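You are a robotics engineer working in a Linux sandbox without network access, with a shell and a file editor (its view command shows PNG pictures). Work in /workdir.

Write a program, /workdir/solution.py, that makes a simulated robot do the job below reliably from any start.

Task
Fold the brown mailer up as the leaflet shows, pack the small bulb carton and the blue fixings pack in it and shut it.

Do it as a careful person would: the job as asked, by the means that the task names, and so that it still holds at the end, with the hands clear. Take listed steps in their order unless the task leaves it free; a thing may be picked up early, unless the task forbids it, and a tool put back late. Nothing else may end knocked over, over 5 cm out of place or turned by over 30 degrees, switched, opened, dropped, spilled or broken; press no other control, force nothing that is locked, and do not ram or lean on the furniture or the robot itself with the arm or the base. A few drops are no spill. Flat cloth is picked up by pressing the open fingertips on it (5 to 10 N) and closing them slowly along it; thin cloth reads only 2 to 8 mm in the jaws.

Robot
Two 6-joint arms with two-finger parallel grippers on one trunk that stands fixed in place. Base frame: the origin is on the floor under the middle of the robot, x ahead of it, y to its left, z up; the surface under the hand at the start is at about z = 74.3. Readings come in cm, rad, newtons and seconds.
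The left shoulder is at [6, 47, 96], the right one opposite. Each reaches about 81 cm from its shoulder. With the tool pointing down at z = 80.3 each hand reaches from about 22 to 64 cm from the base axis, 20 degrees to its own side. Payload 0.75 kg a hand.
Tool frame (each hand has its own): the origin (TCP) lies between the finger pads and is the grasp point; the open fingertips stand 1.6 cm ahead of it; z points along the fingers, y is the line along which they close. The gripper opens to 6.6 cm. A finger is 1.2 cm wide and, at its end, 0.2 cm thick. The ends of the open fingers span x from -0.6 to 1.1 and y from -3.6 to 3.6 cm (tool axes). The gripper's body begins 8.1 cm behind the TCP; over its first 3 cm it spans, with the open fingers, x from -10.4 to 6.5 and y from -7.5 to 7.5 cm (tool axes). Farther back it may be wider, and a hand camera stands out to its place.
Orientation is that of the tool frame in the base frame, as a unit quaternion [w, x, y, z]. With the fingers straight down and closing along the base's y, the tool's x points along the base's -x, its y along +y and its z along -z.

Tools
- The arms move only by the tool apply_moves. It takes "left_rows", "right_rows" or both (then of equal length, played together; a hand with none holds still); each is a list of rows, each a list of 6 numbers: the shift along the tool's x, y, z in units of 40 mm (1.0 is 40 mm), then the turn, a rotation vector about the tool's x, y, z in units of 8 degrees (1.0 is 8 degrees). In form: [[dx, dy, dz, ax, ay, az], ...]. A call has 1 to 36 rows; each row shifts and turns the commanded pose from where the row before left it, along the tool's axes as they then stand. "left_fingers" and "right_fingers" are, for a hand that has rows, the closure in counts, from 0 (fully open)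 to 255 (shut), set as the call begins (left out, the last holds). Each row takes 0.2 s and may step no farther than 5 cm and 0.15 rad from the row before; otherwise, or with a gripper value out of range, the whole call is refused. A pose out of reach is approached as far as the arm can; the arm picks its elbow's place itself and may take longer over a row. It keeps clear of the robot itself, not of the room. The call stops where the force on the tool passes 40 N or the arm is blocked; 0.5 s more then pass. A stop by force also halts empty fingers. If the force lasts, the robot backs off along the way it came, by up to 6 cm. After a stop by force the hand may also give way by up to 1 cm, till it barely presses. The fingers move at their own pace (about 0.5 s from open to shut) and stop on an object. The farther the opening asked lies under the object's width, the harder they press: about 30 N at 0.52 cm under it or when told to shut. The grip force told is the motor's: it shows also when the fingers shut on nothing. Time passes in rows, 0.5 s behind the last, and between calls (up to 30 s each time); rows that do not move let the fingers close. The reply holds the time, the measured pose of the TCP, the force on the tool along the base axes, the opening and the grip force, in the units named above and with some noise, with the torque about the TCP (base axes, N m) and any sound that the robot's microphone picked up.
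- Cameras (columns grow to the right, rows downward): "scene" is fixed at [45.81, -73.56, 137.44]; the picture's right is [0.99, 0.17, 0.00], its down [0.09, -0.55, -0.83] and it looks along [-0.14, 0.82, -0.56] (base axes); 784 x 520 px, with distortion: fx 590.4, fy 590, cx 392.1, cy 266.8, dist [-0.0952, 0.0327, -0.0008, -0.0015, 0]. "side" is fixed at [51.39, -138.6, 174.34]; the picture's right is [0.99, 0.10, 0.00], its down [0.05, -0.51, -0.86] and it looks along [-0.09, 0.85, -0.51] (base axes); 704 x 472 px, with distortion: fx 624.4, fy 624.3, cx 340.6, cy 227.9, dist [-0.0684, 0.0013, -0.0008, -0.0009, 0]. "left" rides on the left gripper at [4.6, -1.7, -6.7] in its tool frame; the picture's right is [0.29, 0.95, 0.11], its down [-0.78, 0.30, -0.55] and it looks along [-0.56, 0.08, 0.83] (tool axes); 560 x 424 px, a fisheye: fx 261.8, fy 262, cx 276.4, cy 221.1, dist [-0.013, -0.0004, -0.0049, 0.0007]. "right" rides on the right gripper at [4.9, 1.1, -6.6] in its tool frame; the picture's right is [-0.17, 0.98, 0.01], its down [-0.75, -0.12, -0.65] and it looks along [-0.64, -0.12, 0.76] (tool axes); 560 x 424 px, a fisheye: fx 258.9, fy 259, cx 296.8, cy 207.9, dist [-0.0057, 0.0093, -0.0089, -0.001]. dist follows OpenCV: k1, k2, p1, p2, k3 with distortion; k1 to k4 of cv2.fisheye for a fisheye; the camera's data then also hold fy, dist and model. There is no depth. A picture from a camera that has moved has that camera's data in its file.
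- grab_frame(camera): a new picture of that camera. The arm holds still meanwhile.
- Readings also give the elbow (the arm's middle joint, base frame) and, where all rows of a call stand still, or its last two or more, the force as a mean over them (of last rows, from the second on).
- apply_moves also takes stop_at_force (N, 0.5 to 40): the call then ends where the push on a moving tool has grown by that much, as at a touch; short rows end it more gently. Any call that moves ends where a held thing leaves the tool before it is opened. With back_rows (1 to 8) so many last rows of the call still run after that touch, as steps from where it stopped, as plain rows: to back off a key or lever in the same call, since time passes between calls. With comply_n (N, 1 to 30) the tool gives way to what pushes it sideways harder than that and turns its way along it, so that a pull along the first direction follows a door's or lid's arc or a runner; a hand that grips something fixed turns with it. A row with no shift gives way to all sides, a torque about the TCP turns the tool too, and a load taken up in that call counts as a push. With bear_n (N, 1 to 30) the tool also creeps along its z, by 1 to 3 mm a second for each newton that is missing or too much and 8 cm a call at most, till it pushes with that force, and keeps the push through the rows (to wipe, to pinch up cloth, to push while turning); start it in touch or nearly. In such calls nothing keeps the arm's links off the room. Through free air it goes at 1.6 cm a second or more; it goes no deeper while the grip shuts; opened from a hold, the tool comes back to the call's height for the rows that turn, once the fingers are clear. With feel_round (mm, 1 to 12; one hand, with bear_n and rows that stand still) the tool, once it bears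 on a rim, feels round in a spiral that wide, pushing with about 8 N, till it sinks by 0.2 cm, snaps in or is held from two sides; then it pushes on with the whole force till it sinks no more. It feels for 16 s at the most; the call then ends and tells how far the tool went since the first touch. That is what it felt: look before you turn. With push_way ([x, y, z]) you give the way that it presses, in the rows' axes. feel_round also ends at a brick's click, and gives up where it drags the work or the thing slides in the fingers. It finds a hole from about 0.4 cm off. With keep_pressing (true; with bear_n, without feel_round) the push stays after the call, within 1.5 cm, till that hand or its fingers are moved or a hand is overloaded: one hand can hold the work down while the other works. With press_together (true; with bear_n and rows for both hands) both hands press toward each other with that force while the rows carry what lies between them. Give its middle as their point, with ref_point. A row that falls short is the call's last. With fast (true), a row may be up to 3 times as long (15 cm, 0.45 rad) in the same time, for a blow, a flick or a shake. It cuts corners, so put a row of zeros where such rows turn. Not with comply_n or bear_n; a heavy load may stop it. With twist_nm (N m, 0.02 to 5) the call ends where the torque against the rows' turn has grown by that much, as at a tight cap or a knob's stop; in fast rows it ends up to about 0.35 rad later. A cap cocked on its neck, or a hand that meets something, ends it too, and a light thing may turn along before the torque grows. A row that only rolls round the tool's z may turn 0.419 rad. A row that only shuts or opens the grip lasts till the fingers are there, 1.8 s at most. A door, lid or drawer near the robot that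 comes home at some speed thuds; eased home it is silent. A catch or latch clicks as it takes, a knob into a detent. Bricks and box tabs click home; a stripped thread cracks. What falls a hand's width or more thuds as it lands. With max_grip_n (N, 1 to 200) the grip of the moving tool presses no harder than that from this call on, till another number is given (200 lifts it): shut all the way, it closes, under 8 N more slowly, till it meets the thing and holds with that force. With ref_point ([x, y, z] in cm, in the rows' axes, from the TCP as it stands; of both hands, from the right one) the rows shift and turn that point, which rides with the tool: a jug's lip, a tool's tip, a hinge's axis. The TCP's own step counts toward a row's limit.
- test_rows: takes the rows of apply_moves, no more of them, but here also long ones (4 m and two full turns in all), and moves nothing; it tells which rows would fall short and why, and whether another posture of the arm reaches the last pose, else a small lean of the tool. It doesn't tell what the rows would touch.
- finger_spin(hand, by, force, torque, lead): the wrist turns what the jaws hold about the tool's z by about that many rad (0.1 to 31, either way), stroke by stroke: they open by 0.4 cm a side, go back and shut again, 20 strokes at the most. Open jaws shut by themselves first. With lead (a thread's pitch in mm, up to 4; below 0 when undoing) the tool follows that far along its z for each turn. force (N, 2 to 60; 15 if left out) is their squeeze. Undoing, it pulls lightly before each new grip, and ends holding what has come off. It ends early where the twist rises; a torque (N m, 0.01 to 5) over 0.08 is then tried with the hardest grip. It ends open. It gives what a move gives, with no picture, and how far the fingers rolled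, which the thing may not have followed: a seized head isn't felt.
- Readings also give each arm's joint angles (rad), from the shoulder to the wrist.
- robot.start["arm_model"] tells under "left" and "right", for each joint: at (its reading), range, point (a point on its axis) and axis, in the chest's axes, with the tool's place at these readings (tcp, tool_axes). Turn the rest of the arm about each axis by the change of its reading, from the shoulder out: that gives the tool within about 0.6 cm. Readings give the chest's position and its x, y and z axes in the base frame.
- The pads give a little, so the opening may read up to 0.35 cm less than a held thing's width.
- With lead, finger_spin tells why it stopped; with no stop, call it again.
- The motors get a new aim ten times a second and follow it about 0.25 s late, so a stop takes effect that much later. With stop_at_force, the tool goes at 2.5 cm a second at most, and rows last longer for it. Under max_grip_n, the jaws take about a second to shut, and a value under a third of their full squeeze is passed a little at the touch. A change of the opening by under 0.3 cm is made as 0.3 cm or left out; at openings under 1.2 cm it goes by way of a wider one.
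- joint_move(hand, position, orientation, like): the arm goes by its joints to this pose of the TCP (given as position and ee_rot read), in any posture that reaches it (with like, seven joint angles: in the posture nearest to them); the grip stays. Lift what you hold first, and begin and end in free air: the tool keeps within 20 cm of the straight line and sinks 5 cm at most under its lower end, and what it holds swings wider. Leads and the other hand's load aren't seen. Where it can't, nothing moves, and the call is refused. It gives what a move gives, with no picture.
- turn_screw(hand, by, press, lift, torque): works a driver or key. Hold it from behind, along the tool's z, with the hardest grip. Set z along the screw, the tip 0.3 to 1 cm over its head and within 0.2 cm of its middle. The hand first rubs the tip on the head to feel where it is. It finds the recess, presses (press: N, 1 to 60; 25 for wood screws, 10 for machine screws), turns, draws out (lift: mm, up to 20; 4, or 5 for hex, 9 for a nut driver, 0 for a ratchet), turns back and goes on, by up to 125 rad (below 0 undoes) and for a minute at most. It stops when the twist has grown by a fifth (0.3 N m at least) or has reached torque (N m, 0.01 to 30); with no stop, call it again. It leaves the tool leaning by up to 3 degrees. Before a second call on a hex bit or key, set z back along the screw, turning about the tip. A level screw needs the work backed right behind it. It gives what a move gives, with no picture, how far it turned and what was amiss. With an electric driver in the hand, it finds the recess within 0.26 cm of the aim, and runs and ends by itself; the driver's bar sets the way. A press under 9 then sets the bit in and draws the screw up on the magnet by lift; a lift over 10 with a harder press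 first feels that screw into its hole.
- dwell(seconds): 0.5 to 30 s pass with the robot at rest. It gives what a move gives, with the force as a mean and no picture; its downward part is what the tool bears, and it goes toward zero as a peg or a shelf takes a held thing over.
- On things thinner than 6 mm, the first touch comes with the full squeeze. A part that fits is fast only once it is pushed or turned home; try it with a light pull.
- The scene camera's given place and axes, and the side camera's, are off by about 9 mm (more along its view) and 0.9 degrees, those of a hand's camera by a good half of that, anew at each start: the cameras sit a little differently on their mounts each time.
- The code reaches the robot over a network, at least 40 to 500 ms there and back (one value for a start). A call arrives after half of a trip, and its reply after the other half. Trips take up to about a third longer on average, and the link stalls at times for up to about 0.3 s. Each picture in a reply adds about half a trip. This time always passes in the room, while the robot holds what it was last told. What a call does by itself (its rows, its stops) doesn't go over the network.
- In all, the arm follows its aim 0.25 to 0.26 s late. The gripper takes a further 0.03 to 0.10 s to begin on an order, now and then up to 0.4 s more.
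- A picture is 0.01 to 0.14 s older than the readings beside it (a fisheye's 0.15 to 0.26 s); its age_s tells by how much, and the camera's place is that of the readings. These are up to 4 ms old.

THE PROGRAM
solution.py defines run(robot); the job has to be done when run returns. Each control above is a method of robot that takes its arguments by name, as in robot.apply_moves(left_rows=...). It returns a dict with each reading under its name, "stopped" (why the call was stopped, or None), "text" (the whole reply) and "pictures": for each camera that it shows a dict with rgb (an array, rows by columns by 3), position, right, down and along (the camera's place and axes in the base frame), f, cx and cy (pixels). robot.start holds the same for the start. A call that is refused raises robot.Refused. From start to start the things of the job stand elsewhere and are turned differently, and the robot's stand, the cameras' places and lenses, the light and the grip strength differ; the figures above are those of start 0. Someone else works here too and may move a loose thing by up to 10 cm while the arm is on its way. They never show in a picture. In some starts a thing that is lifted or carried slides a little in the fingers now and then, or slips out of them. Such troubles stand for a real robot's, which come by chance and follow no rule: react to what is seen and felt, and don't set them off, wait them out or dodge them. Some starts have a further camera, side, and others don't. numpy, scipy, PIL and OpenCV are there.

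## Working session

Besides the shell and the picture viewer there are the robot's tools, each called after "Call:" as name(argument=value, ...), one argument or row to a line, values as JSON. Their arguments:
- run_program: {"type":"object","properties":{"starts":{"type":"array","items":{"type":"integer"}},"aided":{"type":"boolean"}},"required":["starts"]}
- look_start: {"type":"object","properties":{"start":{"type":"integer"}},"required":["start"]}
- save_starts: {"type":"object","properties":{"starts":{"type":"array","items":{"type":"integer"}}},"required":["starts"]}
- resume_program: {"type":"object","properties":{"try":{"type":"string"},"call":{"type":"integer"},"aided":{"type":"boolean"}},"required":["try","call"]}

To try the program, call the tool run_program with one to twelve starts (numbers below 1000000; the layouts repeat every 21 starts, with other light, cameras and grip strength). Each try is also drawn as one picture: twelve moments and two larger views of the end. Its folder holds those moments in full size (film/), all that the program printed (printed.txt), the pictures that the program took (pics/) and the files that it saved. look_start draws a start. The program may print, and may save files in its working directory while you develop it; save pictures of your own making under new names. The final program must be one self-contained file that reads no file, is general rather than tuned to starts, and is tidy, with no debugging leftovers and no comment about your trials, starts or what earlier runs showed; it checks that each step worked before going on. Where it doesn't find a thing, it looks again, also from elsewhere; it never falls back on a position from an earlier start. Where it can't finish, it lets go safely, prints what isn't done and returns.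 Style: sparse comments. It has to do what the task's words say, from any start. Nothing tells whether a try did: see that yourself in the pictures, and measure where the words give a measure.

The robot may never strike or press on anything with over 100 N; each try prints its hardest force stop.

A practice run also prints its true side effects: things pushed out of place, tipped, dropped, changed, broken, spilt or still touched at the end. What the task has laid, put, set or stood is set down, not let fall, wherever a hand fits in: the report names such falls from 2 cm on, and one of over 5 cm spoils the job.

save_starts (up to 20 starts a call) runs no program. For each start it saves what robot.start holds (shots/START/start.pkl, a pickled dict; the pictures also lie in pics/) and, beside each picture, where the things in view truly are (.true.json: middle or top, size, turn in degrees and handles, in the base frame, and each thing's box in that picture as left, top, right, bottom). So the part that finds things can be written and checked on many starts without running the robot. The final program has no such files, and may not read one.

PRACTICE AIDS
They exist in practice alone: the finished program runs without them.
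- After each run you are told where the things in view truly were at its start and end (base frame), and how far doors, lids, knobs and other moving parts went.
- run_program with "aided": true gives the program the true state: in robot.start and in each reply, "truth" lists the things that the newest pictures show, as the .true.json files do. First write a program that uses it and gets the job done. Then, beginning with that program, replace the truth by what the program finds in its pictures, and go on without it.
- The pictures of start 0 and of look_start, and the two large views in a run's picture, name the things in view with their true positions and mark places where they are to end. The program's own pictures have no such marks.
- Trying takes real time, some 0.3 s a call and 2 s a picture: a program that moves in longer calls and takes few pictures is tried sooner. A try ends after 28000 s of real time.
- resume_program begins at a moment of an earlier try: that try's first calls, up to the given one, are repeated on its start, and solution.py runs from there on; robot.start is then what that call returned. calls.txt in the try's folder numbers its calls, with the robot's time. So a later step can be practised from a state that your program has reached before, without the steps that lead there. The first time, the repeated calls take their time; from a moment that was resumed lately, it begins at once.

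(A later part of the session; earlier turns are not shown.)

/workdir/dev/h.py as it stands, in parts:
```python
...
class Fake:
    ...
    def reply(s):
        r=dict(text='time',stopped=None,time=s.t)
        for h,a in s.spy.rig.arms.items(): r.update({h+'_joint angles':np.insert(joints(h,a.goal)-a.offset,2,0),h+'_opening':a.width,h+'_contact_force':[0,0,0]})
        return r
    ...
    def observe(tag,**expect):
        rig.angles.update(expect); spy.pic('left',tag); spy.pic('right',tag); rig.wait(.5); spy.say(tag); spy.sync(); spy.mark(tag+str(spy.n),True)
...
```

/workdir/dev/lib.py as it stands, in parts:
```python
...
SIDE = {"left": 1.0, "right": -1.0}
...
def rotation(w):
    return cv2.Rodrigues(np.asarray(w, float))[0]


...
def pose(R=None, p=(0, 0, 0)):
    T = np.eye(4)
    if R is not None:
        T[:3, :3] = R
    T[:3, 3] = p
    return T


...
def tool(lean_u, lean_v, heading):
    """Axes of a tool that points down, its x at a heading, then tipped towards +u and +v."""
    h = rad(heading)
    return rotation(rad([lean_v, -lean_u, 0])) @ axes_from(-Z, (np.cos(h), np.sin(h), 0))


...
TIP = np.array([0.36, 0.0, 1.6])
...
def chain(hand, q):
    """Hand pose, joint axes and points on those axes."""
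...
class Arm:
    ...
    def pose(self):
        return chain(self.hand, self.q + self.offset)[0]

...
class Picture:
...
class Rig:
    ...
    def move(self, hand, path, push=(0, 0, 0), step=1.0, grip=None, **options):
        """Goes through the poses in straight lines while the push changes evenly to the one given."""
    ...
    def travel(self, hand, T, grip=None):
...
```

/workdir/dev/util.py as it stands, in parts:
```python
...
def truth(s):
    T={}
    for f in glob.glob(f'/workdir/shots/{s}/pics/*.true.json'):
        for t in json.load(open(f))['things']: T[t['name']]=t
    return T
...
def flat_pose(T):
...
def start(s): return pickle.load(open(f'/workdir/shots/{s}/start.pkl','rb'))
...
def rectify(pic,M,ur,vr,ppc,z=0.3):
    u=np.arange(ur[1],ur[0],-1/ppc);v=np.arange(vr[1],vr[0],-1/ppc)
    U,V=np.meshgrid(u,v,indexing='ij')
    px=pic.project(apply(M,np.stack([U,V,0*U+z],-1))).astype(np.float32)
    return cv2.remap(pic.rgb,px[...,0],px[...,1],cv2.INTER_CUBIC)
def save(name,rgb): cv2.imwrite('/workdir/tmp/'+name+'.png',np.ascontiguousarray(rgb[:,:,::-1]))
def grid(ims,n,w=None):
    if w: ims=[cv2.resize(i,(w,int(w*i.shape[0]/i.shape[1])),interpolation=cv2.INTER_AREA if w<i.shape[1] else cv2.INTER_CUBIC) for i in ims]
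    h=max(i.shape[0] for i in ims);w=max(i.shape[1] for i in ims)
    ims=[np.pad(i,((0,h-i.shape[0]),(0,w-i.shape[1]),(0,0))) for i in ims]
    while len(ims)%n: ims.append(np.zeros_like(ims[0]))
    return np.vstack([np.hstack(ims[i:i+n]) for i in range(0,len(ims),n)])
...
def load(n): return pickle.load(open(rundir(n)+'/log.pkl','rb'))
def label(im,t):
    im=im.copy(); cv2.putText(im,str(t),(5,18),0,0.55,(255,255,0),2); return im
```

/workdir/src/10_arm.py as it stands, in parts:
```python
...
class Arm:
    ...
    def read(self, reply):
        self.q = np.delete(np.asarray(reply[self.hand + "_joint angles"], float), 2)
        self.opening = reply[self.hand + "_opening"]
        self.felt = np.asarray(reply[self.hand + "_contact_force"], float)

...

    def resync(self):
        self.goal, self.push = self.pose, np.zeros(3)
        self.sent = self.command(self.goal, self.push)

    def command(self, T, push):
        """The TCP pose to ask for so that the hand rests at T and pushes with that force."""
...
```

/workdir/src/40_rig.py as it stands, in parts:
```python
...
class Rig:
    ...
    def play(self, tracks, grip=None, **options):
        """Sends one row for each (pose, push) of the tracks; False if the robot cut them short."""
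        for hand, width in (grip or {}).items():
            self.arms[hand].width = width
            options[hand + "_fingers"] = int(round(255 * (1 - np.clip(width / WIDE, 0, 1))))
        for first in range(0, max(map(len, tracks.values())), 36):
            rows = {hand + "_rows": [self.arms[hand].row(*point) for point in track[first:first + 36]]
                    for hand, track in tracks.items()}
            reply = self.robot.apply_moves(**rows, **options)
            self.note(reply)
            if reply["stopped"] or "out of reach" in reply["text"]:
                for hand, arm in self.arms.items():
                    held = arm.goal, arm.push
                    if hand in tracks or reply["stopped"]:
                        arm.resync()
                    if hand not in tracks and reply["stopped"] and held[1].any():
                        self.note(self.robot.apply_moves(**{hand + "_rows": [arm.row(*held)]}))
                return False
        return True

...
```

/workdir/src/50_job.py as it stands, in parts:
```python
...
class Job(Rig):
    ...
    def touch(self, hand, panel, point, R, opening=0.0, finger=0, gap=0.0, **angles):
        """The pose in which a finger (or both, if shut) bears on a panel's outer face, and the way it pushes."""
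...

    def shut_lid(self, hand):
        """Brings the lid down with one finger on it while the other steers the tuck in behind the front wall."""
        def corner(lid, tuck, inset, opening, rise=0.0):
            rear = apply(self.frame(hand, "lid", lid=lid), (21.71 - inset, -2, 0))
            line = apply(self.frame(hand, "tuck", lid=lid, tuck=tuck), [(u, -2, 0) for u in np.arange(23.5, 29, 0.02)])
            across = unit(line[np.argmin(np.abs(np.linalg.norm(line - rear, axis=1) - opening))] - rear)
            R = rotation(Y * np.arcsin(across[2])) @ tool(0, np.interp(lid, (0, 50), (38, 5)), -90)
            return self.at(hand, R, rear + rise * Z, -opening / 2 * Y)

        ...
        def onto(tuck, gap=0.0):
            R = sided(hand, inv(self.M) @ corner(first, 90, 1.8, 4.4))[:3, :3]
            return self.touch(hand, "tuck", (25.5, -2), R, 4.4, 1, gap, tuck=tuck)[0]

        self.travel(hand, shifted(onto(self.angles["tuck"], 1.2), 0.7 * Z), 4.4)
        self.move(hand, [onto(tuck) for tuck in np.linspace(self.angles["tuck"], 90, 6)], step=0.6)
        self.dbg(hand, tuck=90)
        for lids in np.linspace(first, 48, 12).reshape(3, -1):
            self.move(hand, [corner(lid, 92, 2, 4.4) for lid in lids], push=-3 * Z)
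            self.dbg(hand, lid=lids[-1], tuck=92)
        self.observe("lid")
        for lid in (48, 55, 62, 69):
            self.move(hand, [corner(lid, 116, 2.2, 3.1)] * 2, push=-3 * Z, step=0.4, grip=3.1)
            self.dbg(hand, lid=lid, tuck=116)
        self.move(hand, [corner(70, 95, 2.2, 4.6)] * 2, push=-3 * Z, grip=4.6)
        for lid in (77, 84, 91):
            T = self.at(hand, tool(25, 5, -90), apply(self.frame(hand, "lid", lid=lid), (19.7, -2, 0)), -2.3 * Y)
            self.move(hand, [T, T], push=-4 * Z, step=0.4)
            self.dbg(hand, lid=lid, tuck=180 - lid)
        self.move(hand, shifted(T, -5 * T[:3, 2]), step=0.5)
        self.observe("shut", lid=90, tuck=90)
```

```bash
cd /workdir && cat > dev/t1.py <<'E'
from h import *
import re
def q_of(e,hand): return np.delete(np.array(eval(re.search(hand+r'.joint[a-z ]*: *\[([^\]]*)\]',e['text']).group(1))),2)
for run,n in ((45,524),(41,313),(40,316),(39,313),(42,374),(37,207)):
    L=[e for e in U.load(run)]; k=[i for i,e in enumerate(L) if e['n']==n][0]; e=L[k]; nx=L[k+1]
    for hand in SIDE:
        a=nx['state']['arms'][hand]; lit=(chain(hand,q_of(e,hand))[0]@pose(None,-TIP))[:3,3]
        print(run,hand,'literal-belief',10*(lit-a.sent[:3,3]),nx['kind'],[ (x['n'],re.search(hand+r'_position: (.*)',x['text']).group(1),re.search(hand+r'_contact_force: (.*)',x['text']).group(1)) for x in L[max(0,k-2):k+4] if 'text' in x][:3])
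E
python3 dev/t1.py
```

```text
45 left literal-belief [-1.98  1.09 -8.2 ] pic [(523, '[36.83, 21.34, 84.37]', '[6.4, -2.2, -3.3]'), (524, '[36.82, 21.38, 84.35]', '[-0.7, 1.5, -0.8]'), (526, '[36.82, 21.38, 84.35]', '[-1.9, -0.2, -1.2]')]
45 right literal-belief [ -0.29  -3.4  -16.02] pic [(523, '[34.44, -1.4, 86.71]', '[-1.2, -1.9, 5.8]'), (524, '[34.2, -1.31, 86.18]', '[-0.1, -0.5, 2.0]'), (526, '[33.5, -1.38, 84.03]', '[0.7, 0.7, 4.2]')]
41 left literal-belief [ -4.21   4.47 -16.62] pic [(311, '[41.31, 8.45, 76.77]', '[5.6, -7.6, -3.9]'), (313, '[41.23, 8.98, 76.83]', '[-0.1, 0.5, 0.4]'), (315, '[41.04, 9.54, 76.7]', '[6.6, -8.4, 0.4]')]
41 right literal-belief [1.62 3.5  8.79] pic [(311, '[37.7, -4.51, 78.85]', '[-3.0, -3.2, 13.5]'), (313, '[37.73, -4.53, 78.85]', '[-2.4, -2.8, 1.7]'), (315, '[37.72, -4.54, 78.85]', '[0.1, 0.3, 0.5]')]
40 left literal-belief [ -4.31   4.61 -16.68] pic [(316, '[41.19, 8.9, 76.34]', '[-1.1, 0.4, -0.6]'), (319, '[40.99, 9.54, 76.21]', '[6.3, -8.7, 0.3]')]
40 right literal-belief [1.62 3.5  8.79] pic [(316, '[37.71, -4.51, 78.84]', '[-2.5, -2.5, 2.9]'), (319, '[37.71, -4.52, 78.84]', '[0.3, -0.5, 2.3]')]
39 left literal-belief [-2.32  2.79 -9.54] pic [(313, '[42.03, 8.65, 78.18]', '[-2.7, 3.6, 0.0]'), (316, '[41.97, 8.85, 78.21]', '[8.3, -6.2, 0.4]')]
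39 right literal-belief [2.47 2.87 8.79] pic [(313, '[37.78, -4.55, 78.86]', '[-3.1, -3.0, 2.1]'), (316, '[37.78, -4.58, 78.86]', '[-1.6, -1.9, 2.1]')]
42 left literal-belief [ 3.45 -4.94  5.07] apply_moves [(372, '[40.92, 9.74, 76.84]', '[0.0, -0.8, 15.5]'), (373, '[40.92, 9.82, 76.83]', '[-2.0, 2.3, 18.1]'), (374, '[40.95, 9.86, 76.8]', '[-0.3, 1.3, 2.2]')]
42 right literal-belief [4.22 5.95 0.67] apply_moves [(372, '[43.33, -6.78, 78.61]', '[-5.2, -7.2, 5.4]'), (373, '[43.41, -7.28, 78.52]', '[8.7, 7.3, -2.8]'), (374, '[43.47, -7.71, 78.6]', '[-3.5, -4.0, 0.6]')]
37 left literal-belief [  3.69 -16.52  17.36] pic [(206, '[42.63, 13.29, 75.99]', '[-0.5, -2.5, 20.1]'), (207, '[42.65, 13.31, 76.04]', '[-0.9, 1.0, 4.6]'), (209, '[42.69, 13.35, 76.03]', '[-0.1, 0.6, 2.7]')]
37 right literal-belief [ 23.1  -13.17  18.22] pic [(206, '[48.52, -7.09, 78.73]', '[-5.9, -17.8, 29.6]'), (207, '[48.57, -7.17, 78.81]', '[0.5, -1.3, 4.9]'), (209, '[45.46, -11.0, 77.35]', '[-5.9, -2.7, 2.8]')]
```

```bash
cd /workdir && python3 - <<'E'
p='src/10_arm.py'; s=open(p).read()
s=s.replace('''    def resync(self):
        self.goal, self.push = self.pose, np.zeros(3)
        self.sent = self.command(self.goal, self.push)
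''','''    def resync(self, stopped=False):
        self.goal, self.push = self.pose, np.zeros(3)
        self.sent = chain(self.hand, self.q)[0] @ pose(None, -TIP) if stopped else self.command(self.goal, self.push)
''')
open(p,'w').write(s)
p='src/40_rig.py'; s=open(p).read()
s=s.replace('''                        arm.resync()
                    if hand not''','''                        arm.resync(reply["stopped"])
                    if hand not''')
open(p,'w').write(s)
E
dev/dry 6 | tail -1
```

```text
calls 531 time 34
```

Call:
resume_program(
  try="044_start6",
  call=505,
  aided=true,
)

```text
start 6: the program ran to its end; ended at 764 s after 37 calls; force stops 0; side effects: spares box lid is still touched; picture: runs/046_start6/film.png
truly, at the start (base frame, cm): brown mailer middle [36.0, 5.0, 74.0], turned -97.0 degrees; small bulb carton middle [30.2, -29.1, 75.6], turned -107.0 degrees; brown mailer inside top [36.4, 5.0, 74.2], turned -97.0 degrees; blue fixings pack middle [34.4, 39.0, 74.8], turned -94.0 degrees; brown mailer left wall top middle [37.8, 20.4, 74.0], turned to 0.0 degrees (shut 90.0, open 0.0); brown mailer left inner wall middle [38.2, 23.6, 74.0], turned to 0.0 degrees (shut 90.0, open 0.0); brown mailer left outer wall middle [37.4, 17.2, 74.0], turned to -0.0 degrees (shut 90.0, open 0.0); brown mailer left front ear middle [29.2, 17.3, 74.0], turned to -0.0 degrees (shut 90.0, open 0.0); brown mailer left back ear middle [45.4, 15.4, 74.0], turned to 0.0 degrees (shut 90.0, open 0.0); brown mailer front wall middle [27.8, 6.0, 74.0], turned to 0.0 degrees (shut 90.0, open 0.0); brown mailer back wall middle [44.3, 4.1, 74.0], turned to -0.0 degrees (shut 90.0, open 0.0); brown mailer left lid wing middle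 [53.6, 13.4, 74.0], turned to 0.0 degrees (shut 90.0, open 0.0); brown mailer right front ear middle [26.6, -5.3, 74.0], turned to -0.0 degrees (shut 90.0, open 0.0); brown mailer right outer wall middle [34.6, -7.1, 74.0], turned to -0.0 degrees (shut 90.0, open 0.0); brown mailer right wall top middle [34.2, -10.3, 74.0], turned to 0.0 degrees (shut 90.0, open 0.0); brown mailer right inner wall middle [33.9, -13.5, 74.0], turned to 0.0 degrees (shut 90.0, open 0.0)
truly, at the end (base frame, cm): brown mailer middle [37.4, 0.0, 74.9], turned -90.0 degrees; small bulb carton middle [30.2, -29.1, 75.6], turned -107.0 degrees; brown mailer inside top [37.8, 0.0, 75.1], turned -90.0 degrees; blue fixings pack middle [34.4, 39.0, 74.8], turned -94.0 degrees; brown mailer tuck flap middle [29.5, 0.0, 83.0], turned to 48.9 degrees (shut 90.0, open 0.0); brown mailer lid middle [36.7, 0.0, 82.9], turned to 63.6 degrees (shut 90.0, open 0.0); brown mailer front wall middle [31.7, 0.0, 76.9], turned to 90.8 degrees (shut 90.0, open 0.0); brown mailer right lid wing middle [36.0, -8.2, 80.9], turned to 89.4 degrees (shut 90.0, open 0.0); brown mailer right wall top middle [36.5, -9.0, 80.7], turned to 80.4 degrees (shut 90.0, open 0.0); brown mailer right front ear middle [34.0, -9.0, 77.1], turned to 89.5 degrees (shut 90.0, open 0.0); brown mailer right inner wall middle [36.9, -8.7, 77.9], turned to 98.8 degrees (shut 90.0, open 0.0); brown mailer right outer wall middle [36.9, -9.4, 77.8], turned to 89.6 degrees (shut 90.0, open 0.0); brown mailer left lid wing middle [36.1, 8.2, 80.9], turned to 89.4 degrees (shut 90.0, open 0.0); brown mailer left wall top middle [36.6, 9.0, 80.6], turned to 85.5 degrees (shut 90.0, open 0.0); brown mailer left outer wall middle [37.0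, 9.3, 77.8], turned to 89.5 degrees (shut 90.0, open 0.0); brown mailer back wall middle [42.2, 0.0, 78.6], turned to 91.3 degrees (shut 90.0, open 0.0)
truly, parts that move: brown mailer left wall top turns from 90 (shut) to 0 (open) degrees: 0 at the start, 0 to 85.5 on the way, 85.5 at the end; brown mailer left inner wall turns from 90 (shut) to 0 (open) degrees: 0 at the start, 0 to 93.7 on the way, 93.7 at the end; brown mailer left outer wall turns from 90 (shut) to 0 (open) degrees: -0 at the start, -0 to 89.5 on the way, 89.5 at the end; brown mailer left front ear turns from 90 (shut) to 0 (open) degrees: -0 at the start, -0 to -0 on the way, -0 at the end; brown mailer left back ear turns from 90 (shut) to 0 (open) degrees: 0 at the start, 0 to 0 on the way, 0 at the end; brown mailer front wall turns from 90 (shut) to 0 (open) degrees: 0 at the start, 0 to 91.3 on the way, 90.8 at the end; brown mailer back wall turns from 90 (shut) to 0 (open) degrees: -0 at the start, -0 to 91.3 on the way, 91.3 at the end; brown mailer left lid wing turns from 90 (shut) to 0 (open) degrees: 0 at the start, 0 to 89.5 on the way, 89.4 at the end
```

```bash
cd /workdir && dev/o -c scene -z 16 -n 4 -w 360 -s 0,3,6,10
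```

```text
== runs/046_start6
510 free F=91 B=90 L=-1 T=52 lbe=90 lfe=90 lw=90 lo=90 lt=86 li=94 rbe=90 rfe=90 rw=89 ro=90 rt=80 ri=99
514 d90 r 4.1,-1.8,16.1 lag 2,2,2 F 12,8,0 g4.46 L=1 T=80
516 d12 92 r 1.7,-1.8,14.9 lag 0,2,0 F 8,9,2 g4.46 B=91 L=11 T=93
518 d30 92 r -0.5,-2.0,13.7 lag 3,0,3 F 7,9,1 g4.46 dM -0.2,0.0,0.0,0.2 L=23 T=97
520 d48 92 r -2.7,-2.0,11.1 lag 0,0,1 F 0,-1,6 g4.54 L=42 T=98
523 lid
525 d48 116 r -2.4,-1.8,10.7 lag -2,2,0 F 4,8,-1 g3.02 dM 0.3,0.0,0.0,-0.4 L=49 T=109
527 d55 116 r -2.9,-1.8,9.5 lag -2,2,-2 F 0,0,4 g3.02 dM 0.8,0.1,0.0,-0.2 L=58 T=100
529 d62 116 r -3.2,-1.8,8.6 lag 0,2,-1 F 0,1,4 g3.02 dM 1.4,0.1,0.0,0.1 L=65 T=88
531 d69 116 r -3.5,-1.9,7.6 lag -1,1,-1 F 0,0,4 g2.99 dM 1.6,0.0,0.0,0.2 L=72 T=82
534 d77 103 r -5.0,-1.9,6.8 lag 1,0,0 F 1,0,-2 g4.61 dM 1.6,0.0,0.3,0.9 tilt3 L=78 T=63
536 d84 96 r -5.1,-1.9,5.7 lag 2,1,-1 F 2,2,3 g4.61 dM 1.6,0.0,0.0,0.8 L=84
538 d91 89 r -5.0,-1.9,5.3 lag 3,1,5 F -2,-1,12 g4.64 L=86 T=46
542 shut dM -0.6,-0.7,0.7,-2.4 tilt9 L=64 T=49
4
```

View /workdir/tmp/a.png

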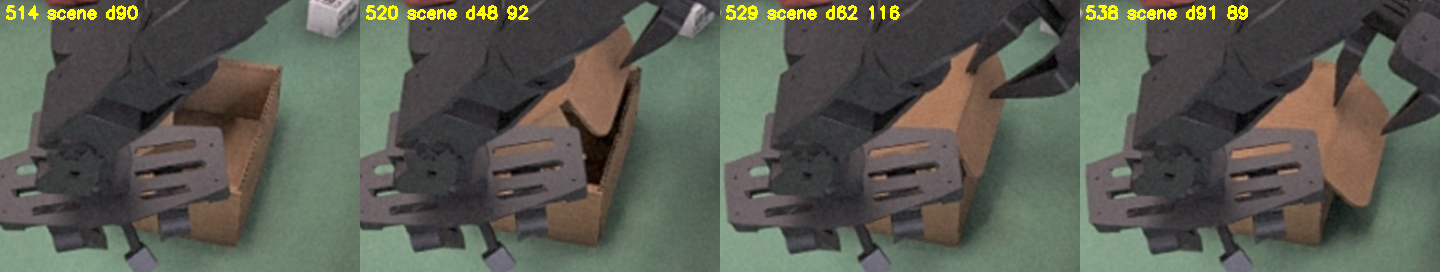

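```bash
cd /workdir && python3 - <<'E'
p='src/50_job.py'; s=open(p).read()
s=s.replace('''    def shut_lid(self, hand):''','''    def back_up(self, hand):
        """Sets the fingertips behind the box so that it cannot slide away."""
        R = rotation(Z * rad(45)) @ tool(0, 58, -90)
        far, near = [self.touch(hand, "back", (10.2, -1), R, gap=gap)[0] for gap in (1.8, 0.05)]
        self.travel(hand, far, 0)
        self.move(hand, near, step=0.4)

    def shut_lid(self, hand):''')
s=s.replace('(21.71 - inset, -2, 0)','(21.71 - inset, -1, 0)').replace('[(u, -2, 0) for','[(u, -1, 0) for').replace('(25.5, -2)','(25.5, -1)').replace('(19.7, -2, 0)','(19.7, -1, 0)')
s=s.replace('''        self.observe("lid")
''','''        self.angles.update(lid=45, tuck=95)
        self.back_up(OTHER[hand])
        self.observe("lid")
''')
s=s.replace('corner(lid, 116, 2.2, 3.1)] * 2, push=-3 * Z,','corner(lid, 118, 2.3, 3.1)] * 2, push=2 * self.M[:3, 0] - 3 * Z,').replace('for lid in (77, 84, 91)','for lid in (77, 84, 92)')
open(p,'w').write(s)
E
dev/dry 6 | cut -c1-120
```

```text
90 q345 0.8 1.36 -1.0 room 0.30 hands 16.1 plat 23.8 tab 17.3/14.6 xmax 54 body L 2.3 fing L -0.1 T 0.0
12 92 q345 0.6 1.20 -1.0 room 0.43 hands 12.9 plat 21.2 tab 18.0/14.0 xmax 50 body L 2.7 fing T -0.1 L -0.1
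30 92 q345 0.2 0.98 -0.8 room 0.54 hands 9.0 plat 17.0 tab 18.7/13.1 xmax 44 body L 3.9 fing T -0.1 L -0.1
48 92 q345 -0.3 0.91 -0.3 room 0.54 hands 8.7 plat 10.9 tab 16.5/10.2 xmax 39 body L 5.4 fing T -0.0 L -0.0
   warn 518: {'ljoint': -0.34}
   warn 519: {'ljoint': -0.34}
   warn 520: {'ljoint': -0.34}
48 116 q345 -0.6 0.83 -0.1 room 0.55 hands 7.0 plat 10.0 tab 14.8/10.0 xmax 39 body L 4.9 fing T -0.1 L -0.0
55 116 q345 -0.8 0.83 0.1 room 0.53 hands 8.4 plat 7.8 tab 12.5/8.9 xmax 37 body L 5.1 fing T -0.1 L -0.0
62 116 q345 -1.0 0.82 0.3 room 0.50 hands 8.3 plat 5.4 tab 10.2/7.7 xmax 37 body L 5.1 fing T -0.1 L -0.0
69 116 q345 -1.2 0.86 0.5 room 0.46 hands 8.3 plat 3.6 tab 7.7/6.5 xmax 36 body L 5.1 fing T -0.1 L -0.0 F 0.8
77 103 q345 -0.5 0.82 -0.1 room 0.50 hands 8.4 plat 6.2 tab 11.8/6.0 xmax 36 body L 6.1 fing L -0.0
84 96 q345 -0.5 0.80 -0.1 room 0.48 hands 8.3 plat 5.6 tab 10.8/5.0 xmax 36 body L 6.3 fing L -0.0
92 88 q345 -0.5 0.78 -0.0 room 0.46 hands 8.1 plat 5.0 tab 9.6/3.8 xmax 36 body rt 6.2 fing L -0.0
calls 535 time 42
```

```bash
cd /workdir && sed -i 's/rotation(Z \* rad(45)) @ tool(0, 58, -90)/rotation(Z * rad(32)) @ tool(0, 58, -90)/; s/(10.2, -1)/(10.2, -2)/; s/(21.71 - inset, -1, 0)/(21.71 - inset, 0, 0)/; s/\[(u, -1, 0) for/[(u, 0, 0) for/; s/(25.5, -1)/(25.5, 0)/; s/(19.7, -1, 0)/(19.7, 0, 0)/; s/(0, 50), (38, 5)/(0, 50), (36, 12)/; s/tool(25, 5, -90)/tool(25, 12, -90)/' src/50_job.py && sed -i 's/^        self.observe("lid")/        self.dbg(OTHER[hand])\n&/' src/50_job.py && dev/dry 6 | cut -c1-120 | sed -n '1,7p;9,10p'
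```

```text
   warn 512: {'rjoint': -0.08}
   warn 513: {'rjoint': -0.0}
90 q345 0.8 1.41 -0.9 room 0.25 hands 15.2 plat 23.8 tab 17.6/14.6 xmax 55 body L 1.9 fing L -0.1 T 0.0
12 92 q345 0.6 1.20 -0.9 room 0.40 hands 12.1 plat 21.2 tab 18.0/14.0 xmax 50 body L 2.2 fing T -0.1 L -0.1
30 92 q345 0.3 0.93 -0.8 room 0.54 hands 9.0 plat 16.8 tab 18.2/13.0 xmax 44 body L 3.3 fing T -0.1 L -0.1
48 92 q345 -0.3 0.76 -0.4 room 0.56 hands 9.2 plat 10.8 tab 15.8/10.1 xmax 39 body L 4.5 fing T -0.1 L -0.1
 q345 1.1 1.30 -2.0 room 0.08 hands 6.3 plat 23.5 tab 3.8/4.5 xmax 57 body lo 2.4 fing B 0.1 L 0.1
55 116 q345 -0.8 0.66 0.1 room 0.46 hands 8.1 plat 7.8 tab 12.3/8.8 xmax 37 body T 4.2 fing T -0.1 L -0.0
62 116 q345 -1.1 0.68 0.4 room 0.48 hands 8.3 plat 5.4 tab 9.9/7.7 xmax 37 body T 4.2 fing T -0.1 L -0.0
```

Call:
resume_program(
  try="044_start6",
  call=505,
  aided=true,
)

```text
start 6: the program ran to its end; ended at 770 s after 41 calls; force stops 0; side effects: none; picture: runs/047_start6/film.png
truly, at the start (base frame, cm): brown mailer middle [36.0, 5.0, 74.0], turned -97.0 degrees; small bulb carton middle [30.2, -29.1, 75.6], turned -107.0 degrees; brown mailer inside top [36.4, 5.0, 74.2], turned -97.0 degrees; blue fixings pack middle [34.4, 39.0, 74.8], turned -94.0 degrees; brown mailer left wall top middle [37.8, 20.4, 74.0], turned to 0.0 degrees (shut 90.0, open 0.0); brown mailer left inner wall middle [38.2, 23.6, 74.0], turned to 0.0 degrees (shut 90.0, open 0.0); brown mailer left outer wall middle [37.4, 17.2, 74.0], turned to -0.0 degrees (shut 90.0, open 0.0); brown mailer left front ear middle [29.2, 17.3, 74.0], turned to -0.0 degrees (shut 90.0, open 0.0); brown mailer left back ear middle [45.4, 15.4, 74.0], turned to 0.0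 degrees (shut 90.0, open 0.0); brown mailer front wall middle [27.8, 6.0, 74.0], turned to 0.0 degrees (shut 90.0, open 0.0); brown mailer back wall middle [44.3, 4.1, 74.0], turned to -0.0 degrees (shut 90.0, open 0.0); brown mailer left lid wing middle [53.6, 13.4, 74.0], turned to 0.0 degrees (shut 90.0, open 0.0); brown mailer right front ear middle [26.6, -5.3, 74.0], turned to -0.0 degrees (shut 90.0, open 0.0); brown mailer right outer wall middle [34.6, -7.1, 74.0], turned to -0.0 degrees (shut 90.0, open 0.0); brown mailer right wall top middle [34.2, -10.3, 74.0], turned to 0.0 degrees (shut 90.0, open 0.0); brown mailer right inner wall middle [33.9, -13.5, 74.0], turned to 0.0 degrees (shut 90.0, open 0.0)
truly, at the end (base frame, cm): brown mailer middle [37.4, 0.6, 74.0], turned -85.0 degrees; small bulb carton middle [30.2, -29.1, 75.6], turned -107.0 degrees; brown mailer inside top [37.8, 0.7, 74.2], turned -85.0 degrees; blue fixings pack middle [34.4, 39.0, 74.8], turned -94.0 degrees; brown mailer back wall middle [42.7, 1.1, 77.0], turned to 91.2 degrees (shut 90.0, open 0.0); brown mailer lid middle [37.4, 0.6, 79.6], turned to 91.3 degrees (shut 90.0, open 0.0); brown mailer front wall middle [32.0, 0.1, 76.9], turned to 89.2 degrees (shut 90.0, open 0.0); brown mailer left back ear middle [39.5, 9.9, 76.8], turned to 89.5 degrees (shut 90.0, open 0.0); brown mailer tuck flap middle [32.3, 0.2, 76.8], turned to 88.3 degrees (shut 90.0, open 0.0); brown mailer left lid wing middle [36.7, 8.8, 77.5], turned to 89.4 degrees (shut 90.0, open 0.0); brown mailer left wall top middle [36.6, 9.6, 79.9], turned to 85.5 degrees (shut 90.0, open 0.0); brown mailer left inner wall middle [36.6, 9.2, 77.1], turned to 93.7 degrees (shut 90.0, open 0.0); brown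 mailer left outer wall middle [36.5, 9.9, 77.0], turned to 89.5 degrees (shut 90.0, open 0.0); brown mailer right front ear middle [35.1, -8.6, 76.8], turned to 89.5 degrees (shut 90.0, open 0.0); brown mailer right wall top middle [38.2, -8.4, 79.9], turned to 80.4 degrees (shut 90.0, open 0.0); brown mailer right lid wing middle [38.2, -7.6, 77.5], turned to 89.4 degrees (shut 90.0, open 0.0)
truly, parts that move: brown mailer left wall top turns from 90 (shut) to 0 (open) degrees: 0 at the start, 0 to 85.5 on the way, 85.5 at the end; brown mailer left inner wall turns from 90 (shut) to 0 (open) degrees: 0 at the start, 0 to 93.7 on the way, 93.7 at the end; brown mailer left outer wall turns from 90 (shut) to 0 (open) degrees: -0 at the start, -0 to 89.5 on the way, 89.5 at the end; brown mailer left front ear turns from 90 (shut) to 0 (open) degrees: -0 at the start, -0 to -0 on the way, -0 at the end; brown mailer left back ear turns from 90 (shut) to 0 (open) degrees: 0 at the start, 0 to 89.5 on the way, 89.5 at the end; brown mailer front wall turns from 90 (shut) to 0 (open) degrees: 0 at the start, 0 to 91.1 on the way, 89.2 at the end; brown mailer back wall turns from 90 (shut) to 0 (open) degrees: -0 at the start, -0 to 91.3 on the way, 91.2 at the end; brown mailer left lid wing turns from 90 (shut) to 0 (open) degrees: 0 at the start, 0 to 89.5 on the way, 89.4 at the end
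```

```bash
cd /workdir && dev/o
```

```text
== runs/047_start6
510 free dM 0.1,-0.1,0.1,0.5 F=91 B=90 L=-1 T=52 lbe=90 lfe=90 lw=90 lo=90 lt=86 li=94 rbe=90 rfe=90 rw=89 ro=90 rt=80 ri=99
514 d90 r 4.1,0.1,16.3 lag 2,1,3 F 14,11,1 g4.46 L=1 T=78
516 d12 92 r 1.7,0.1,14.9 lag 0,1,0 F 9,11,2 g4.46 B=91 L=11 T=91
518 d30 92 r -0.6,0.0,13.5 lag 2,0,2 F 7,8,1 g4.46 dM 0.0,0.0,0.0,-0.0 L=24 T=96
520 d48 92 r -2.7,-0.1,11.1 lag 1,-1,1 F 3,6,1 g4.50 dM -0.1,0.0,0.0,-0.0 L=43
524 d l 6.0,1.9,5.0 lag 0,-1,0 F 12,-6,-5 g0.00
527 lid
529 d48 116 r -2.1,-0.1,10.7 lag 1,-1,1 F 0,6,0 g3.24 dM 0.7,-0.1,0.0,0.9 L=49 T=107
531 d55 116 r -2.4,0.0,9.7 lag 3,0,0 F -1,1,4 g3.02 dM 0.9,0.0,0.0,2.0 L=56 T=108
533 d62 116 r -2.8,-0.2,8.7 lag 3,-2,0 F -1,1,5 g3.02 dM 0.9,-0.1,0.0,2.8 L=63
535 d69 116 r -3.1,-0.2,7.5 lag 3,-2,-1 F 0,0,4 g3.02 L=71 T=106
538 d77 103 r -4.8,0.0,6.8 lag 3,-1,-1 F 1,1,-3 g4.64 dM 0.2,0.1,0.1,3.0 F=90 L=77 T=100
540 d84 96 r -5.0,0.0,5.8 lag 2,-1,-1 F 1,1,5 g4.64 L=83 T=96
542 d92 88 r -5.1,0.0,4.7 lag 2,-1,0 F 0,1,6 g4.64 L=91 T=88
546 shut dM 0.0,-0.1,0.0,3.0
```

```bash
cd /workdir && cat src/30_vision.py && cat dev/util.py && python3 - <<'E'
import sys; sys.path.insert(0,'/workdir/dev')
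import util as U, numpy as np
for S in range(20):
    p=U.start(S)['pictures']; print(S,{k:(np.round(p[k]['position']).astype(int).tolist(),round(p[k]['f'])) for k in p if k in('scene','side')},end='; ')
E
```

```text
# Seeing

class Picture:
    def __init__(self, data):
        self.rgb = cv2.GaussianBlur(np.asarray(data["rgb"], np.float32), (0, 0), 0.7) + 4
        self.tint = np.log(self.rgb[..., 0] / self.rgb[..., 1])
        self.light = self.rgb.max(2)
        u, _, vt = np.linalg.svd(np.array([data["right"], data["down"], data["along"]], float).T)
        self.T = pose(u @ vt, data["position"])
        self.f = np.array([data["f"], data.get("fy", data["f"])], float)
        self.c = np.array([data["cx"], data["cy"]], float)
        self.k = np.asarray(data["dist"], float)
        self.q = None

    def pixels(self, local):
        r = np.maximum(np.hypot(local[..., 0], local[..., 1]), 1e-9)
        t = np.arctan2(r, local[..., 2])
        s, k = np.minimum(t * t, 1.7), self.k
        t = t * (1 + s * (k[0] + s * (k[1] + s * (k[2] + s * k[3]))))
        return local[..., :2] * (t / r)[..., None] * self.f + self.c

    def project(self, points, T=None):
        return self.pixels(apply(inv(self.T if T is None else T), points))


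def sample(image, px):
    return map_coordinates(image, [px[..., 1], px[..., 0]], order=1, cval=0)


def nudged(T, x):
    return T @ pose(rotation(x[:3]), x[3:])


def crossing(profiles):
    """Where each profile passes from its first value to its last, in samples."""
    left = (profiles - profiles[:, -1:]) / (profiles[:, :1] - profiles[:, -1:] + 1e-6)
    return np.clip(left, 0, 1).sum(1) - 0.5


def search_lines(picture, T, points, along, reach):
    px = picture.project(points, T)
    d = picture.project(points + 0.02 * along, T) - px
    normals = unit(np.c_[-d[:, 1], d[:, 0]])
    steps = np.arange(-reach - 4, reach + 4.1, 0.5)
    return px[:, None] + normals[:, None] * steps[None, :, None], normals, steps


def best_steps(lines, normals, values, score, least):
    """Sub-pixel place of the best scoring step on each search line."""
    k, i = score.argmax(1), np.arange(len(score))
    fine = 0.5 * crossing(values[i[:, None], k[:, None] + np.arange(3, 14)])
    return lines[i, k + 3] + normals * fine[:, None], normals, score[i, k] > least


def finger_edges(picture, T, points, along, reach):
    lines, normals, _ = search_lines(picture, T, points, along, reach)
    light = sample(picture.light, lines)
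    score = (light[:, 10:-6] - light[:, 6:-10]) / (light[:, 4:-12] + 15)
    return best_steps(lines, normals, light, score, 0.15)


def table_edges(picture, T, points, along, reach):
    """Edges from brown card to green table."""
    lines, normals, steps = search_lines(picture, T, points, along, reach)
    tint, light = sample(picture.tint, lines), sample(picture.light, lines)
    inner, outer = tint[:, :-16], tint[:, 16:]
    ok = (inner > 0.03) & (outer < 0) & (inner - outer > 0.27) & (light[:, :-16] > 60)
    ok &= light[:, 16:] > 0.45 * light[:, :-16]
    score = (tint[:, 6:-10] - tint[:, 10:-6]) * ok * (1 - 0.3 * np.abs(steps[8:-8]) / reach)
    return best_steps(lines, normals, tint, score, 0.07)


def fit_camera(picture, T, points, along, find_edges, reaches, spread):
    """The camera pose that lays known edges on the picture, its information and its support."""
    x, information, support = np.zeros(6), np.zeros((6, 6)), 0
    for reach in reaches:
        px, normals, ok = find_edges(picture, nudged(T, x), points, along, reach)

        def misfit(y):
            return np.r_[((picture.project(points, nudged(T, y)) - px) * normals).sum(1)[ok], y / spread]

        fit = least_squares(misfit, x, loss="cauchy", f_scale=reach / 4, x_scale=spread, max_nfev=12)
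        x, information = fit.x, fit.jac[:-6].T @ fit.jac[:-6]
        support = (np.abs(fit.fun[:-6]) < 1).sum()
    return nudged(T, x), information, support


def finger_outline(opening):
    corners = np.array([(1.11, 1.45, -3), (0.49, 0.18, 0), (0.49, 0, 0), (-0.49, 0, 0), (-1.53, 0.28, -3)])
    points, along = [], []
    for s in (1, -1):
        c = (corners + Y * opening / 2) * [1, s, 1]
        for a, b, count in ((c[0], c[1], 14), (c[2], c[3], 6), (c[3], c[4], 14)):
            points += [a + (b - a) * t for t in np.linspace(0, 1, count + 2)[1:-1]]
            along += [s * unit(b - a)] * count
    return np.array(points), np.array(along)


def blank_outline():
    edge = [(p, d) for name in PANELS for p, d in zip(*rim(name, 0.5))
            if all(depth_in(other, p + 0.6 * d) < -0.35 for other in PANELS)
            and not (abs(p[1]) > 21.2 and 1.6 < abs(p[0]) < 4.05)]
    return np.array([p for p, _ in edge]), np.array([d for _, d in edge])


BLANK_EDGE, BLANK_OUT = blank_outline()


def camera_over_blank(picture, T, reaches):
    """The camera's pose in the frame of the flat blank, from a guess at it."""
    facing = ((T[:3, 3] - BLANK_EDGE) * BLANK_OUT).sum(1) > 0
    points = BLANK_EDGE + np.outer(np.where(facing, -0.5, 0.5) * CARD, Z)
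    return fit_camera(picture, T, points, np.cross(Z, BLANK_OUT), table_edges, reaches,
                      np.repeat([0.03, 0.7], 3))


def find_blank(pictures, height):
    """Rough pose of the flat blank, by matching its shape to the brown seen on the table."""
    xs, ys = np.arange(-10, 90, 0.5), np.arange(-65, 65, 0.5)
    ground = np.stack([*np.meshgrid(xs, ys, indexing="ij"), np.full((len(xs), len(ys)), height)], -1)
    brown = np.zeros(ground.shape[:2], np.float32)
    for picture in pictures:
        px = picture.project(ground)
        tint, light = sample(picture.tint, px), sample(picture.light, px)
        brown += (light > 70) * (((tint > 0.07) & (tint < 0.55)) * 1.0 - (tint < -0.05))
    best = (-np.inf, None)
    for yaw in rad(np.arange(-180, 180, 3)):
        shape = np.zeros((129, 129), np.float32)
        for outline in OUTLINES.values():
            corners = (outline @ rotation(Z * yaw)[:2, :2].T)[:, ::-1] * 2 + 64
            cv2.fillPoly(shape, [np.round(corners).astype(np.int32)], 1.0)
        shape = 2 * shape - cv2.dilate(shape, np.ones((13, 13), np.uint8))
        _, score, _, (j, i) = cv2.minMaxLoc(cv2.matchTemplate(brown, shape, cv2.TM_CCORR))
        if score > best[0]:
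            best = (score, flat_pose(xs[i + 64], ys[j + 64], height, yaw))
    return best[1]


def calibrate(arms, pictures, M):
    """Joint offsets, camera mounts and the blank's pose, from views of the flat blank."""
    mount_spread = np.repeat([0.006, 0.5], 3)
    given = {hand: arm.mount for hand, arm in arms.items()}

    def weight(information, floor):
        spread = np.linalg.inv(information + 1e-3 * np.eye(6)) * 0.5 + np.diag(np.repeat(floor, 3) ** 2)
        return np.linalg.cholesky(np.linalg.inv(spread)).T

    def error(seen, T):
        return seen[1] @ np.r_[turn_between(seen[0], T), apply(inv(seen[0]), T[:3, 3])]

    def adopt(x):
        for (hand, arm), part in zip(arms.items(), x[4:].reshape(-1, 12)):
            arm.offset, arm.mount = 0.03 * part[:6], nudged(given[hand], part[6:] * mount_spread)
        return M @ flat_pose(*x[:3], 0.05 * x[3])

    def camera(arm, picture):
        return chain(arm.hand, picture.q + arm.offset)[0] @ arm.mount

    def misfit(x):
        back = inv(adopt(x))
        return np.concatenate([x[4:], *[error(seen, arms[hand].mount) for hand, seen in mounts.items()],
                               *[error(seen, back @ camera(arm, picture)) for arm, picture, seen in views]])

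    mounts = {}
    for hand, arm in arms.items():
        fits = [fit_camera(picture, arm.mount, *finger_outline(arm.opening), finger_edges,
                           (30, 20, 10, 5, 3), mount_spread) for picture in pictures[hand]]
        fits = sorted(fits, key=lambda fit: -fit[2])[:5]
        middle = np.median([fit[0][:3, 3] for fit in fits], 0)
        T, information, _ = min(fits, key=lambda fit: np.linalg.norm(fit[0][:3, 3] - middle))
        mounts[hand] = (T, weight(information, [0.004, 0.02]))
    x, views = np.zeros(4 + 12 * len(arms)), []
    for reaches in ((30, 30, 20, 12, 8, 5, 3), (15, 8, 5, 3), (5, 3)):
        x = least_squares(misfit, x, loss="soft_l1", f_scale=2.0, max_nfev=30).x
        back, views = inv(adopt(x)), []
        for hand, arm in arms.items():
            for picture in pictures[hand]:
                T, information, support = camera_over_blank(picture, back @ camera(arm, picture), reaches)
                if support >= 40:
                    views.append((arm, picture, (T, weight(information, [0.002, 0.05]))))
    fit = least_squares(misfit, x, loss="soft_l1", f_scale=2.0, max_nfev=30)
    found = adopt(fit.x)
    for hand, arm in arms.items():
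        for picture in pictures[hand]:
            picture.T = camera(arm, picture)
    enough = all(sum(view[0] is arm for view in views) >= 4 for arm in arms.values())
    return found, enough and np.median(np.abs(fit.fun)) < 2
import sys,json,glob,pickle
sys.path.insert(0,'/workdir/dev')
from base import *
np.set_printoptions(precision=2,suppress=True,linewidth=200)
def truth(s):
    T={}
    for f in glob.glob(f'/workdir/shots/{s}/pics/*.true.json'):
        for t in json.load(open(f))['things']: T[t['name']]=t
    return T
CEN={'':(0,0),'back wall':(8.31,0),'front wall':(-8.27,0),'lid':(16.45,0),'tuck flap':(24.27,0)}
for n,sg in (('left',1),('right',-1)):
    CEN.update({n+' back ear':(8.16,sg*11.355),n+' front ear':(-8.16,sg*11.355),n+' inner wall':(0,sg*18.66),n+' outer wall':(0,sg*12.24),n+' wall top':(0,sg*15.48),n+' lid wing':(16.52,sg*10.33)})
def flat_pose(T):
    A=[];B=[]
    for n,c in CEN.items():
        k=('brown mailer '+n).strip()
        if k in T: A.append(c);B.append(T[k]['centre'][:2])
    A=np.array(A);B=np.array(B);a=A-A.mean(0);b=B-B.mean(0)
    th=np.arctan2((a[:,0]*b[:,1]-a[:,1]*b[:,0]).sum(),(a*b).sum())
    R=rotvec(Z*th); p=B.mean(0)-R[:2,:2]@A.mean(0)
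    m=T['brown mailer']; z=(m['centre'][2]-0.15+m['foot_top_z'][0])/2
    return pose(R,[p[0],p[1],z])
def start(s): return pickle.load(open(f'/workdir/shots/{s}/start.pkl','rb'))
def loadpic(path):
    d=json.load(open(path.replace('.png','.json'))); d['rgb']=cv2.imread(path)[:,:,::-1]; return Picture(d)
def rectify(pic,M,ur,vr,ppc,z=0.3):
    u=np.arange(ur[1],ur[0],-1/ppc);v=np.arange(vr[1],vr[0],-1/ppc)
    U,V=np.meshgrid(u,v,indexing='ij')
    px=pic.project(apply(M,np.stack([U,V,0*U+z],-1))).astype(np.float32)
    return cv2.remap(pic.rgb,px[...,0],px[...,1],cv2.INTER_CUBIC)
def save(name,rgb): cv2.imwrite('/workdir/tmp/'+name+'.png',np.ascontiguousarray(rgb[:,:,::-1]))
def grid(ims,n,w=None):
    if w: ims=[cv2.resize(i,(w,int(w*i.shape[0]/i.shape[1])),interpolation=cv2.INTER_AREA if w<i.shape[1] else cv2.INTER_CUBIC) for i in ims]
    h=max(i.shape[0] for i in ims);w=max(i.shape[1] for i in ims)
    ims=[np.pad(i,((0,h-i.shape[0]),(0,w-i.shape[1]),(0,0))) for i in ims]
    while len(ims)%n: ims.append(np.zeros_like(ims[0]))
    return np.vstack([np.hstack(ims[i:i+n]) for i in range(0,len(ims),n)])
def rundir(n):
    n,_,s=str(n).partition('.')
    if n=='l': n=max(int(d.split('/')[-1].split('_')[0]) for d in glob.glob('/workdir/runs/*'))
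    return sorted(d for d in glob.glob(f'/workdir/runs/{int(n):03d}_*') if not s or d.split('/')[-1].split('_')[1]=='start'+s)[0]
def load(n): return pickle.load(open(rundir(n)+'/log.pkl','rb'))
def label(im,t):
    im=im.copy(); cv2.putText(im,str(t),(5,18),0,0.55,(255,255,0),2); return im
0 {'scene': ([46, -74, 137], 590), 'side': ([51, -139, 174], 624)}; 1 {'scene': ([21, 67, 137], 552), 'side': ([52, -77, 137], 480)}; 2 {'scene': ([-28, 38, 185], 636), 'side': ([25, -75, 148], 540)}; 3 {'scene': ([-12, -76, 189], 655), 'side': ([32, 46, 162], 457)}; 4 {'scene': ([-8, 114, 211], 668), 'side': ([8, 76, 144], 490)}; 5 {'scene': ([20, 108, 155], 649), 'side': ([81, 64, 137], 512)}; 6 {'scene': ([18, 80, 139], 629), 'side': ([1, 142, 177], 637)}; 7 {'scene': ([33, -88, 135], 665), 'side': ([-28, 29, 135], 589)}; 8 {'scene': ([19, 75, 141], 668), 'side': ([-2, 131, 185], 594)}; 9 {'scene': ([-15, 42, 160], 523), 'side': ([16, -71, 135], 521)}; 10 {'scene': ([17, -79, 133], 668), 'side': ([17, 64, 133], 594)}; 11 {'scene': ([-21, -103, 154], 649), 'side': ([81, 27, 148], 460)}; 12 {'scene': ([-1, -77, 186], 642), 'side': ([78, 36, 159], 480)}; 13 {'scene': ([49, -77, 159], 529), 'side': ([13, -105, 228], 618)}; 14 {'scene': ([35, -81, 139], 636), 'side': ([15, 66, 134], 624)}; 15 {'scene': ([64, 70, 179], 682), 'side': ([-19, 105, 192], 631)}; 16 {'scene': ([-29, 122, 177], 655), 'side': ([-21, -179, 202], 618)}; 17 {'scene': ([-25, 37, 135], 640), 'side': ([24, -83, 135], 604)}; 18 {'scene': ([25, -72, 152], 560), 'side': ([7, 42, 162], 499)}; 19 {'scene': ([40, -76, 135], 596), 'side': ([-15, -130, 172], 618)}; 
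```

```bash
cd /workdir && cat > dev/t2.py <<'E'
from util import *
ims=[]
for S in range(20):
    T=truth(S); M=flat_pose(T); P=start(S)['pictures']; o=[]
    for c in ('scene','side'):
        o.append(rectify(Picture(P[c]),pose(None,(0,0,M[2,3])),(10,90),(-60,60),3.3).astype(np.float32))
    sat=[(a.max(2)-a.min(2))+.3*a.max(2) for a in o]
    im=np.where((sat[0]>.55*sat[1])[...,None],o[0],o[1]).astype(np.uint8)
    for x in (30,60): cv2.line(im,(0,int((90-x)*3.3)),(400,int((90-x)*3.3)),(255,255,255),1)
    for y in (-30,0,30): cv2.line(im,(int((60-y)*3.3),0),(int((60-y)*3.3),300),(255,255,255),1)
    ims.append(label(im,S))
    f=lambda n:[round(v) for v in T[n]['centre'][:2]]+[round(T[n]['yaw'] if 'yaw' in T[n] else T[n].get('turn',0))] if n in T else None
    print(S,np.round(M[:2,3]).astype(int),round(np.degrees(np.arctan2(M[1,0],M[0,0]))),f('small bulb carton'),f('blue fixings pack'))
print(T['small bulb carton'],T['blue fixings pack'])
save('a',grid(ims,4))
E
python3 dev/t2.py
```

```text
0 [37  3] 42 [38, -24, -74] [30, 40, -111]
1 [33 -8] -28 [38, 27, -104] [33, -37, -67]
2 [33 -1] 25 [38, -36, -70] [36, 23, -109]
3 [32 -2] 18 [32, -46, -97] [36, 20, -127]
4 [33  6] -14 [33, -30, -64] [27, 36, -59]
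5 [34 -4] 26 [33, -28, -94] [31, 34, -89]
6 [36  5] -7 [30, -29, -107] [34, 39, -94]
7 [38  2] -7 [43, -38, -83] [32, 24, -77]
8 [37 12] 17 [39, -15, -94] [41, 35, -117]
9 [27  8] -32 [33, -26, -56] [26, 40, -38]
10 [40 -9] -35 [41, -37, -92] [42, 22, -110]
11 [30 -9] -28 [28, -40, -124] [28, 17, -138]
12 [34 -6] 2 [31, -36, -76] [36, 29, -104]
13 [ 40 -16] -23 [40, -43, -37] [41, 20, -65]
14 [39 -6] -16 [37, -36, -110] [37, 22, -67]
15 [ 29 -10] -13 [33, -43, -105] [31, 20, -66]
16 [37  1] -31 [30, -33, -113] [33, 27, -53]
17 [33 -2] -29 [33, -34, -90] [36, 25, -91]
18 [38  2] -31 [35, -38, -108] [35, 28, -113]
19 [38  8] -19 [36, 29, -77] [40, -29, -42]
{'name': 'small bulb carton', 'centre': [36.5, 29.1, 75.5], 'size': [6.7, 3.0, 3.0], 'yaw': -77.0, 'tilt': 0, 'foot_top_z': [74.0, 77.0], 'box': [361, 96, 425, 133]} {'name': 'blue fixings pack', 'centre': [40.3, -28.8, 74.9], 'size': [6.5, 4.1, 1.8], 'yaw': -42.0, 'tilt': 0, 'foot_top_z': [74.0, 75.9], 'box': [9, 61, 48, 117]}
```

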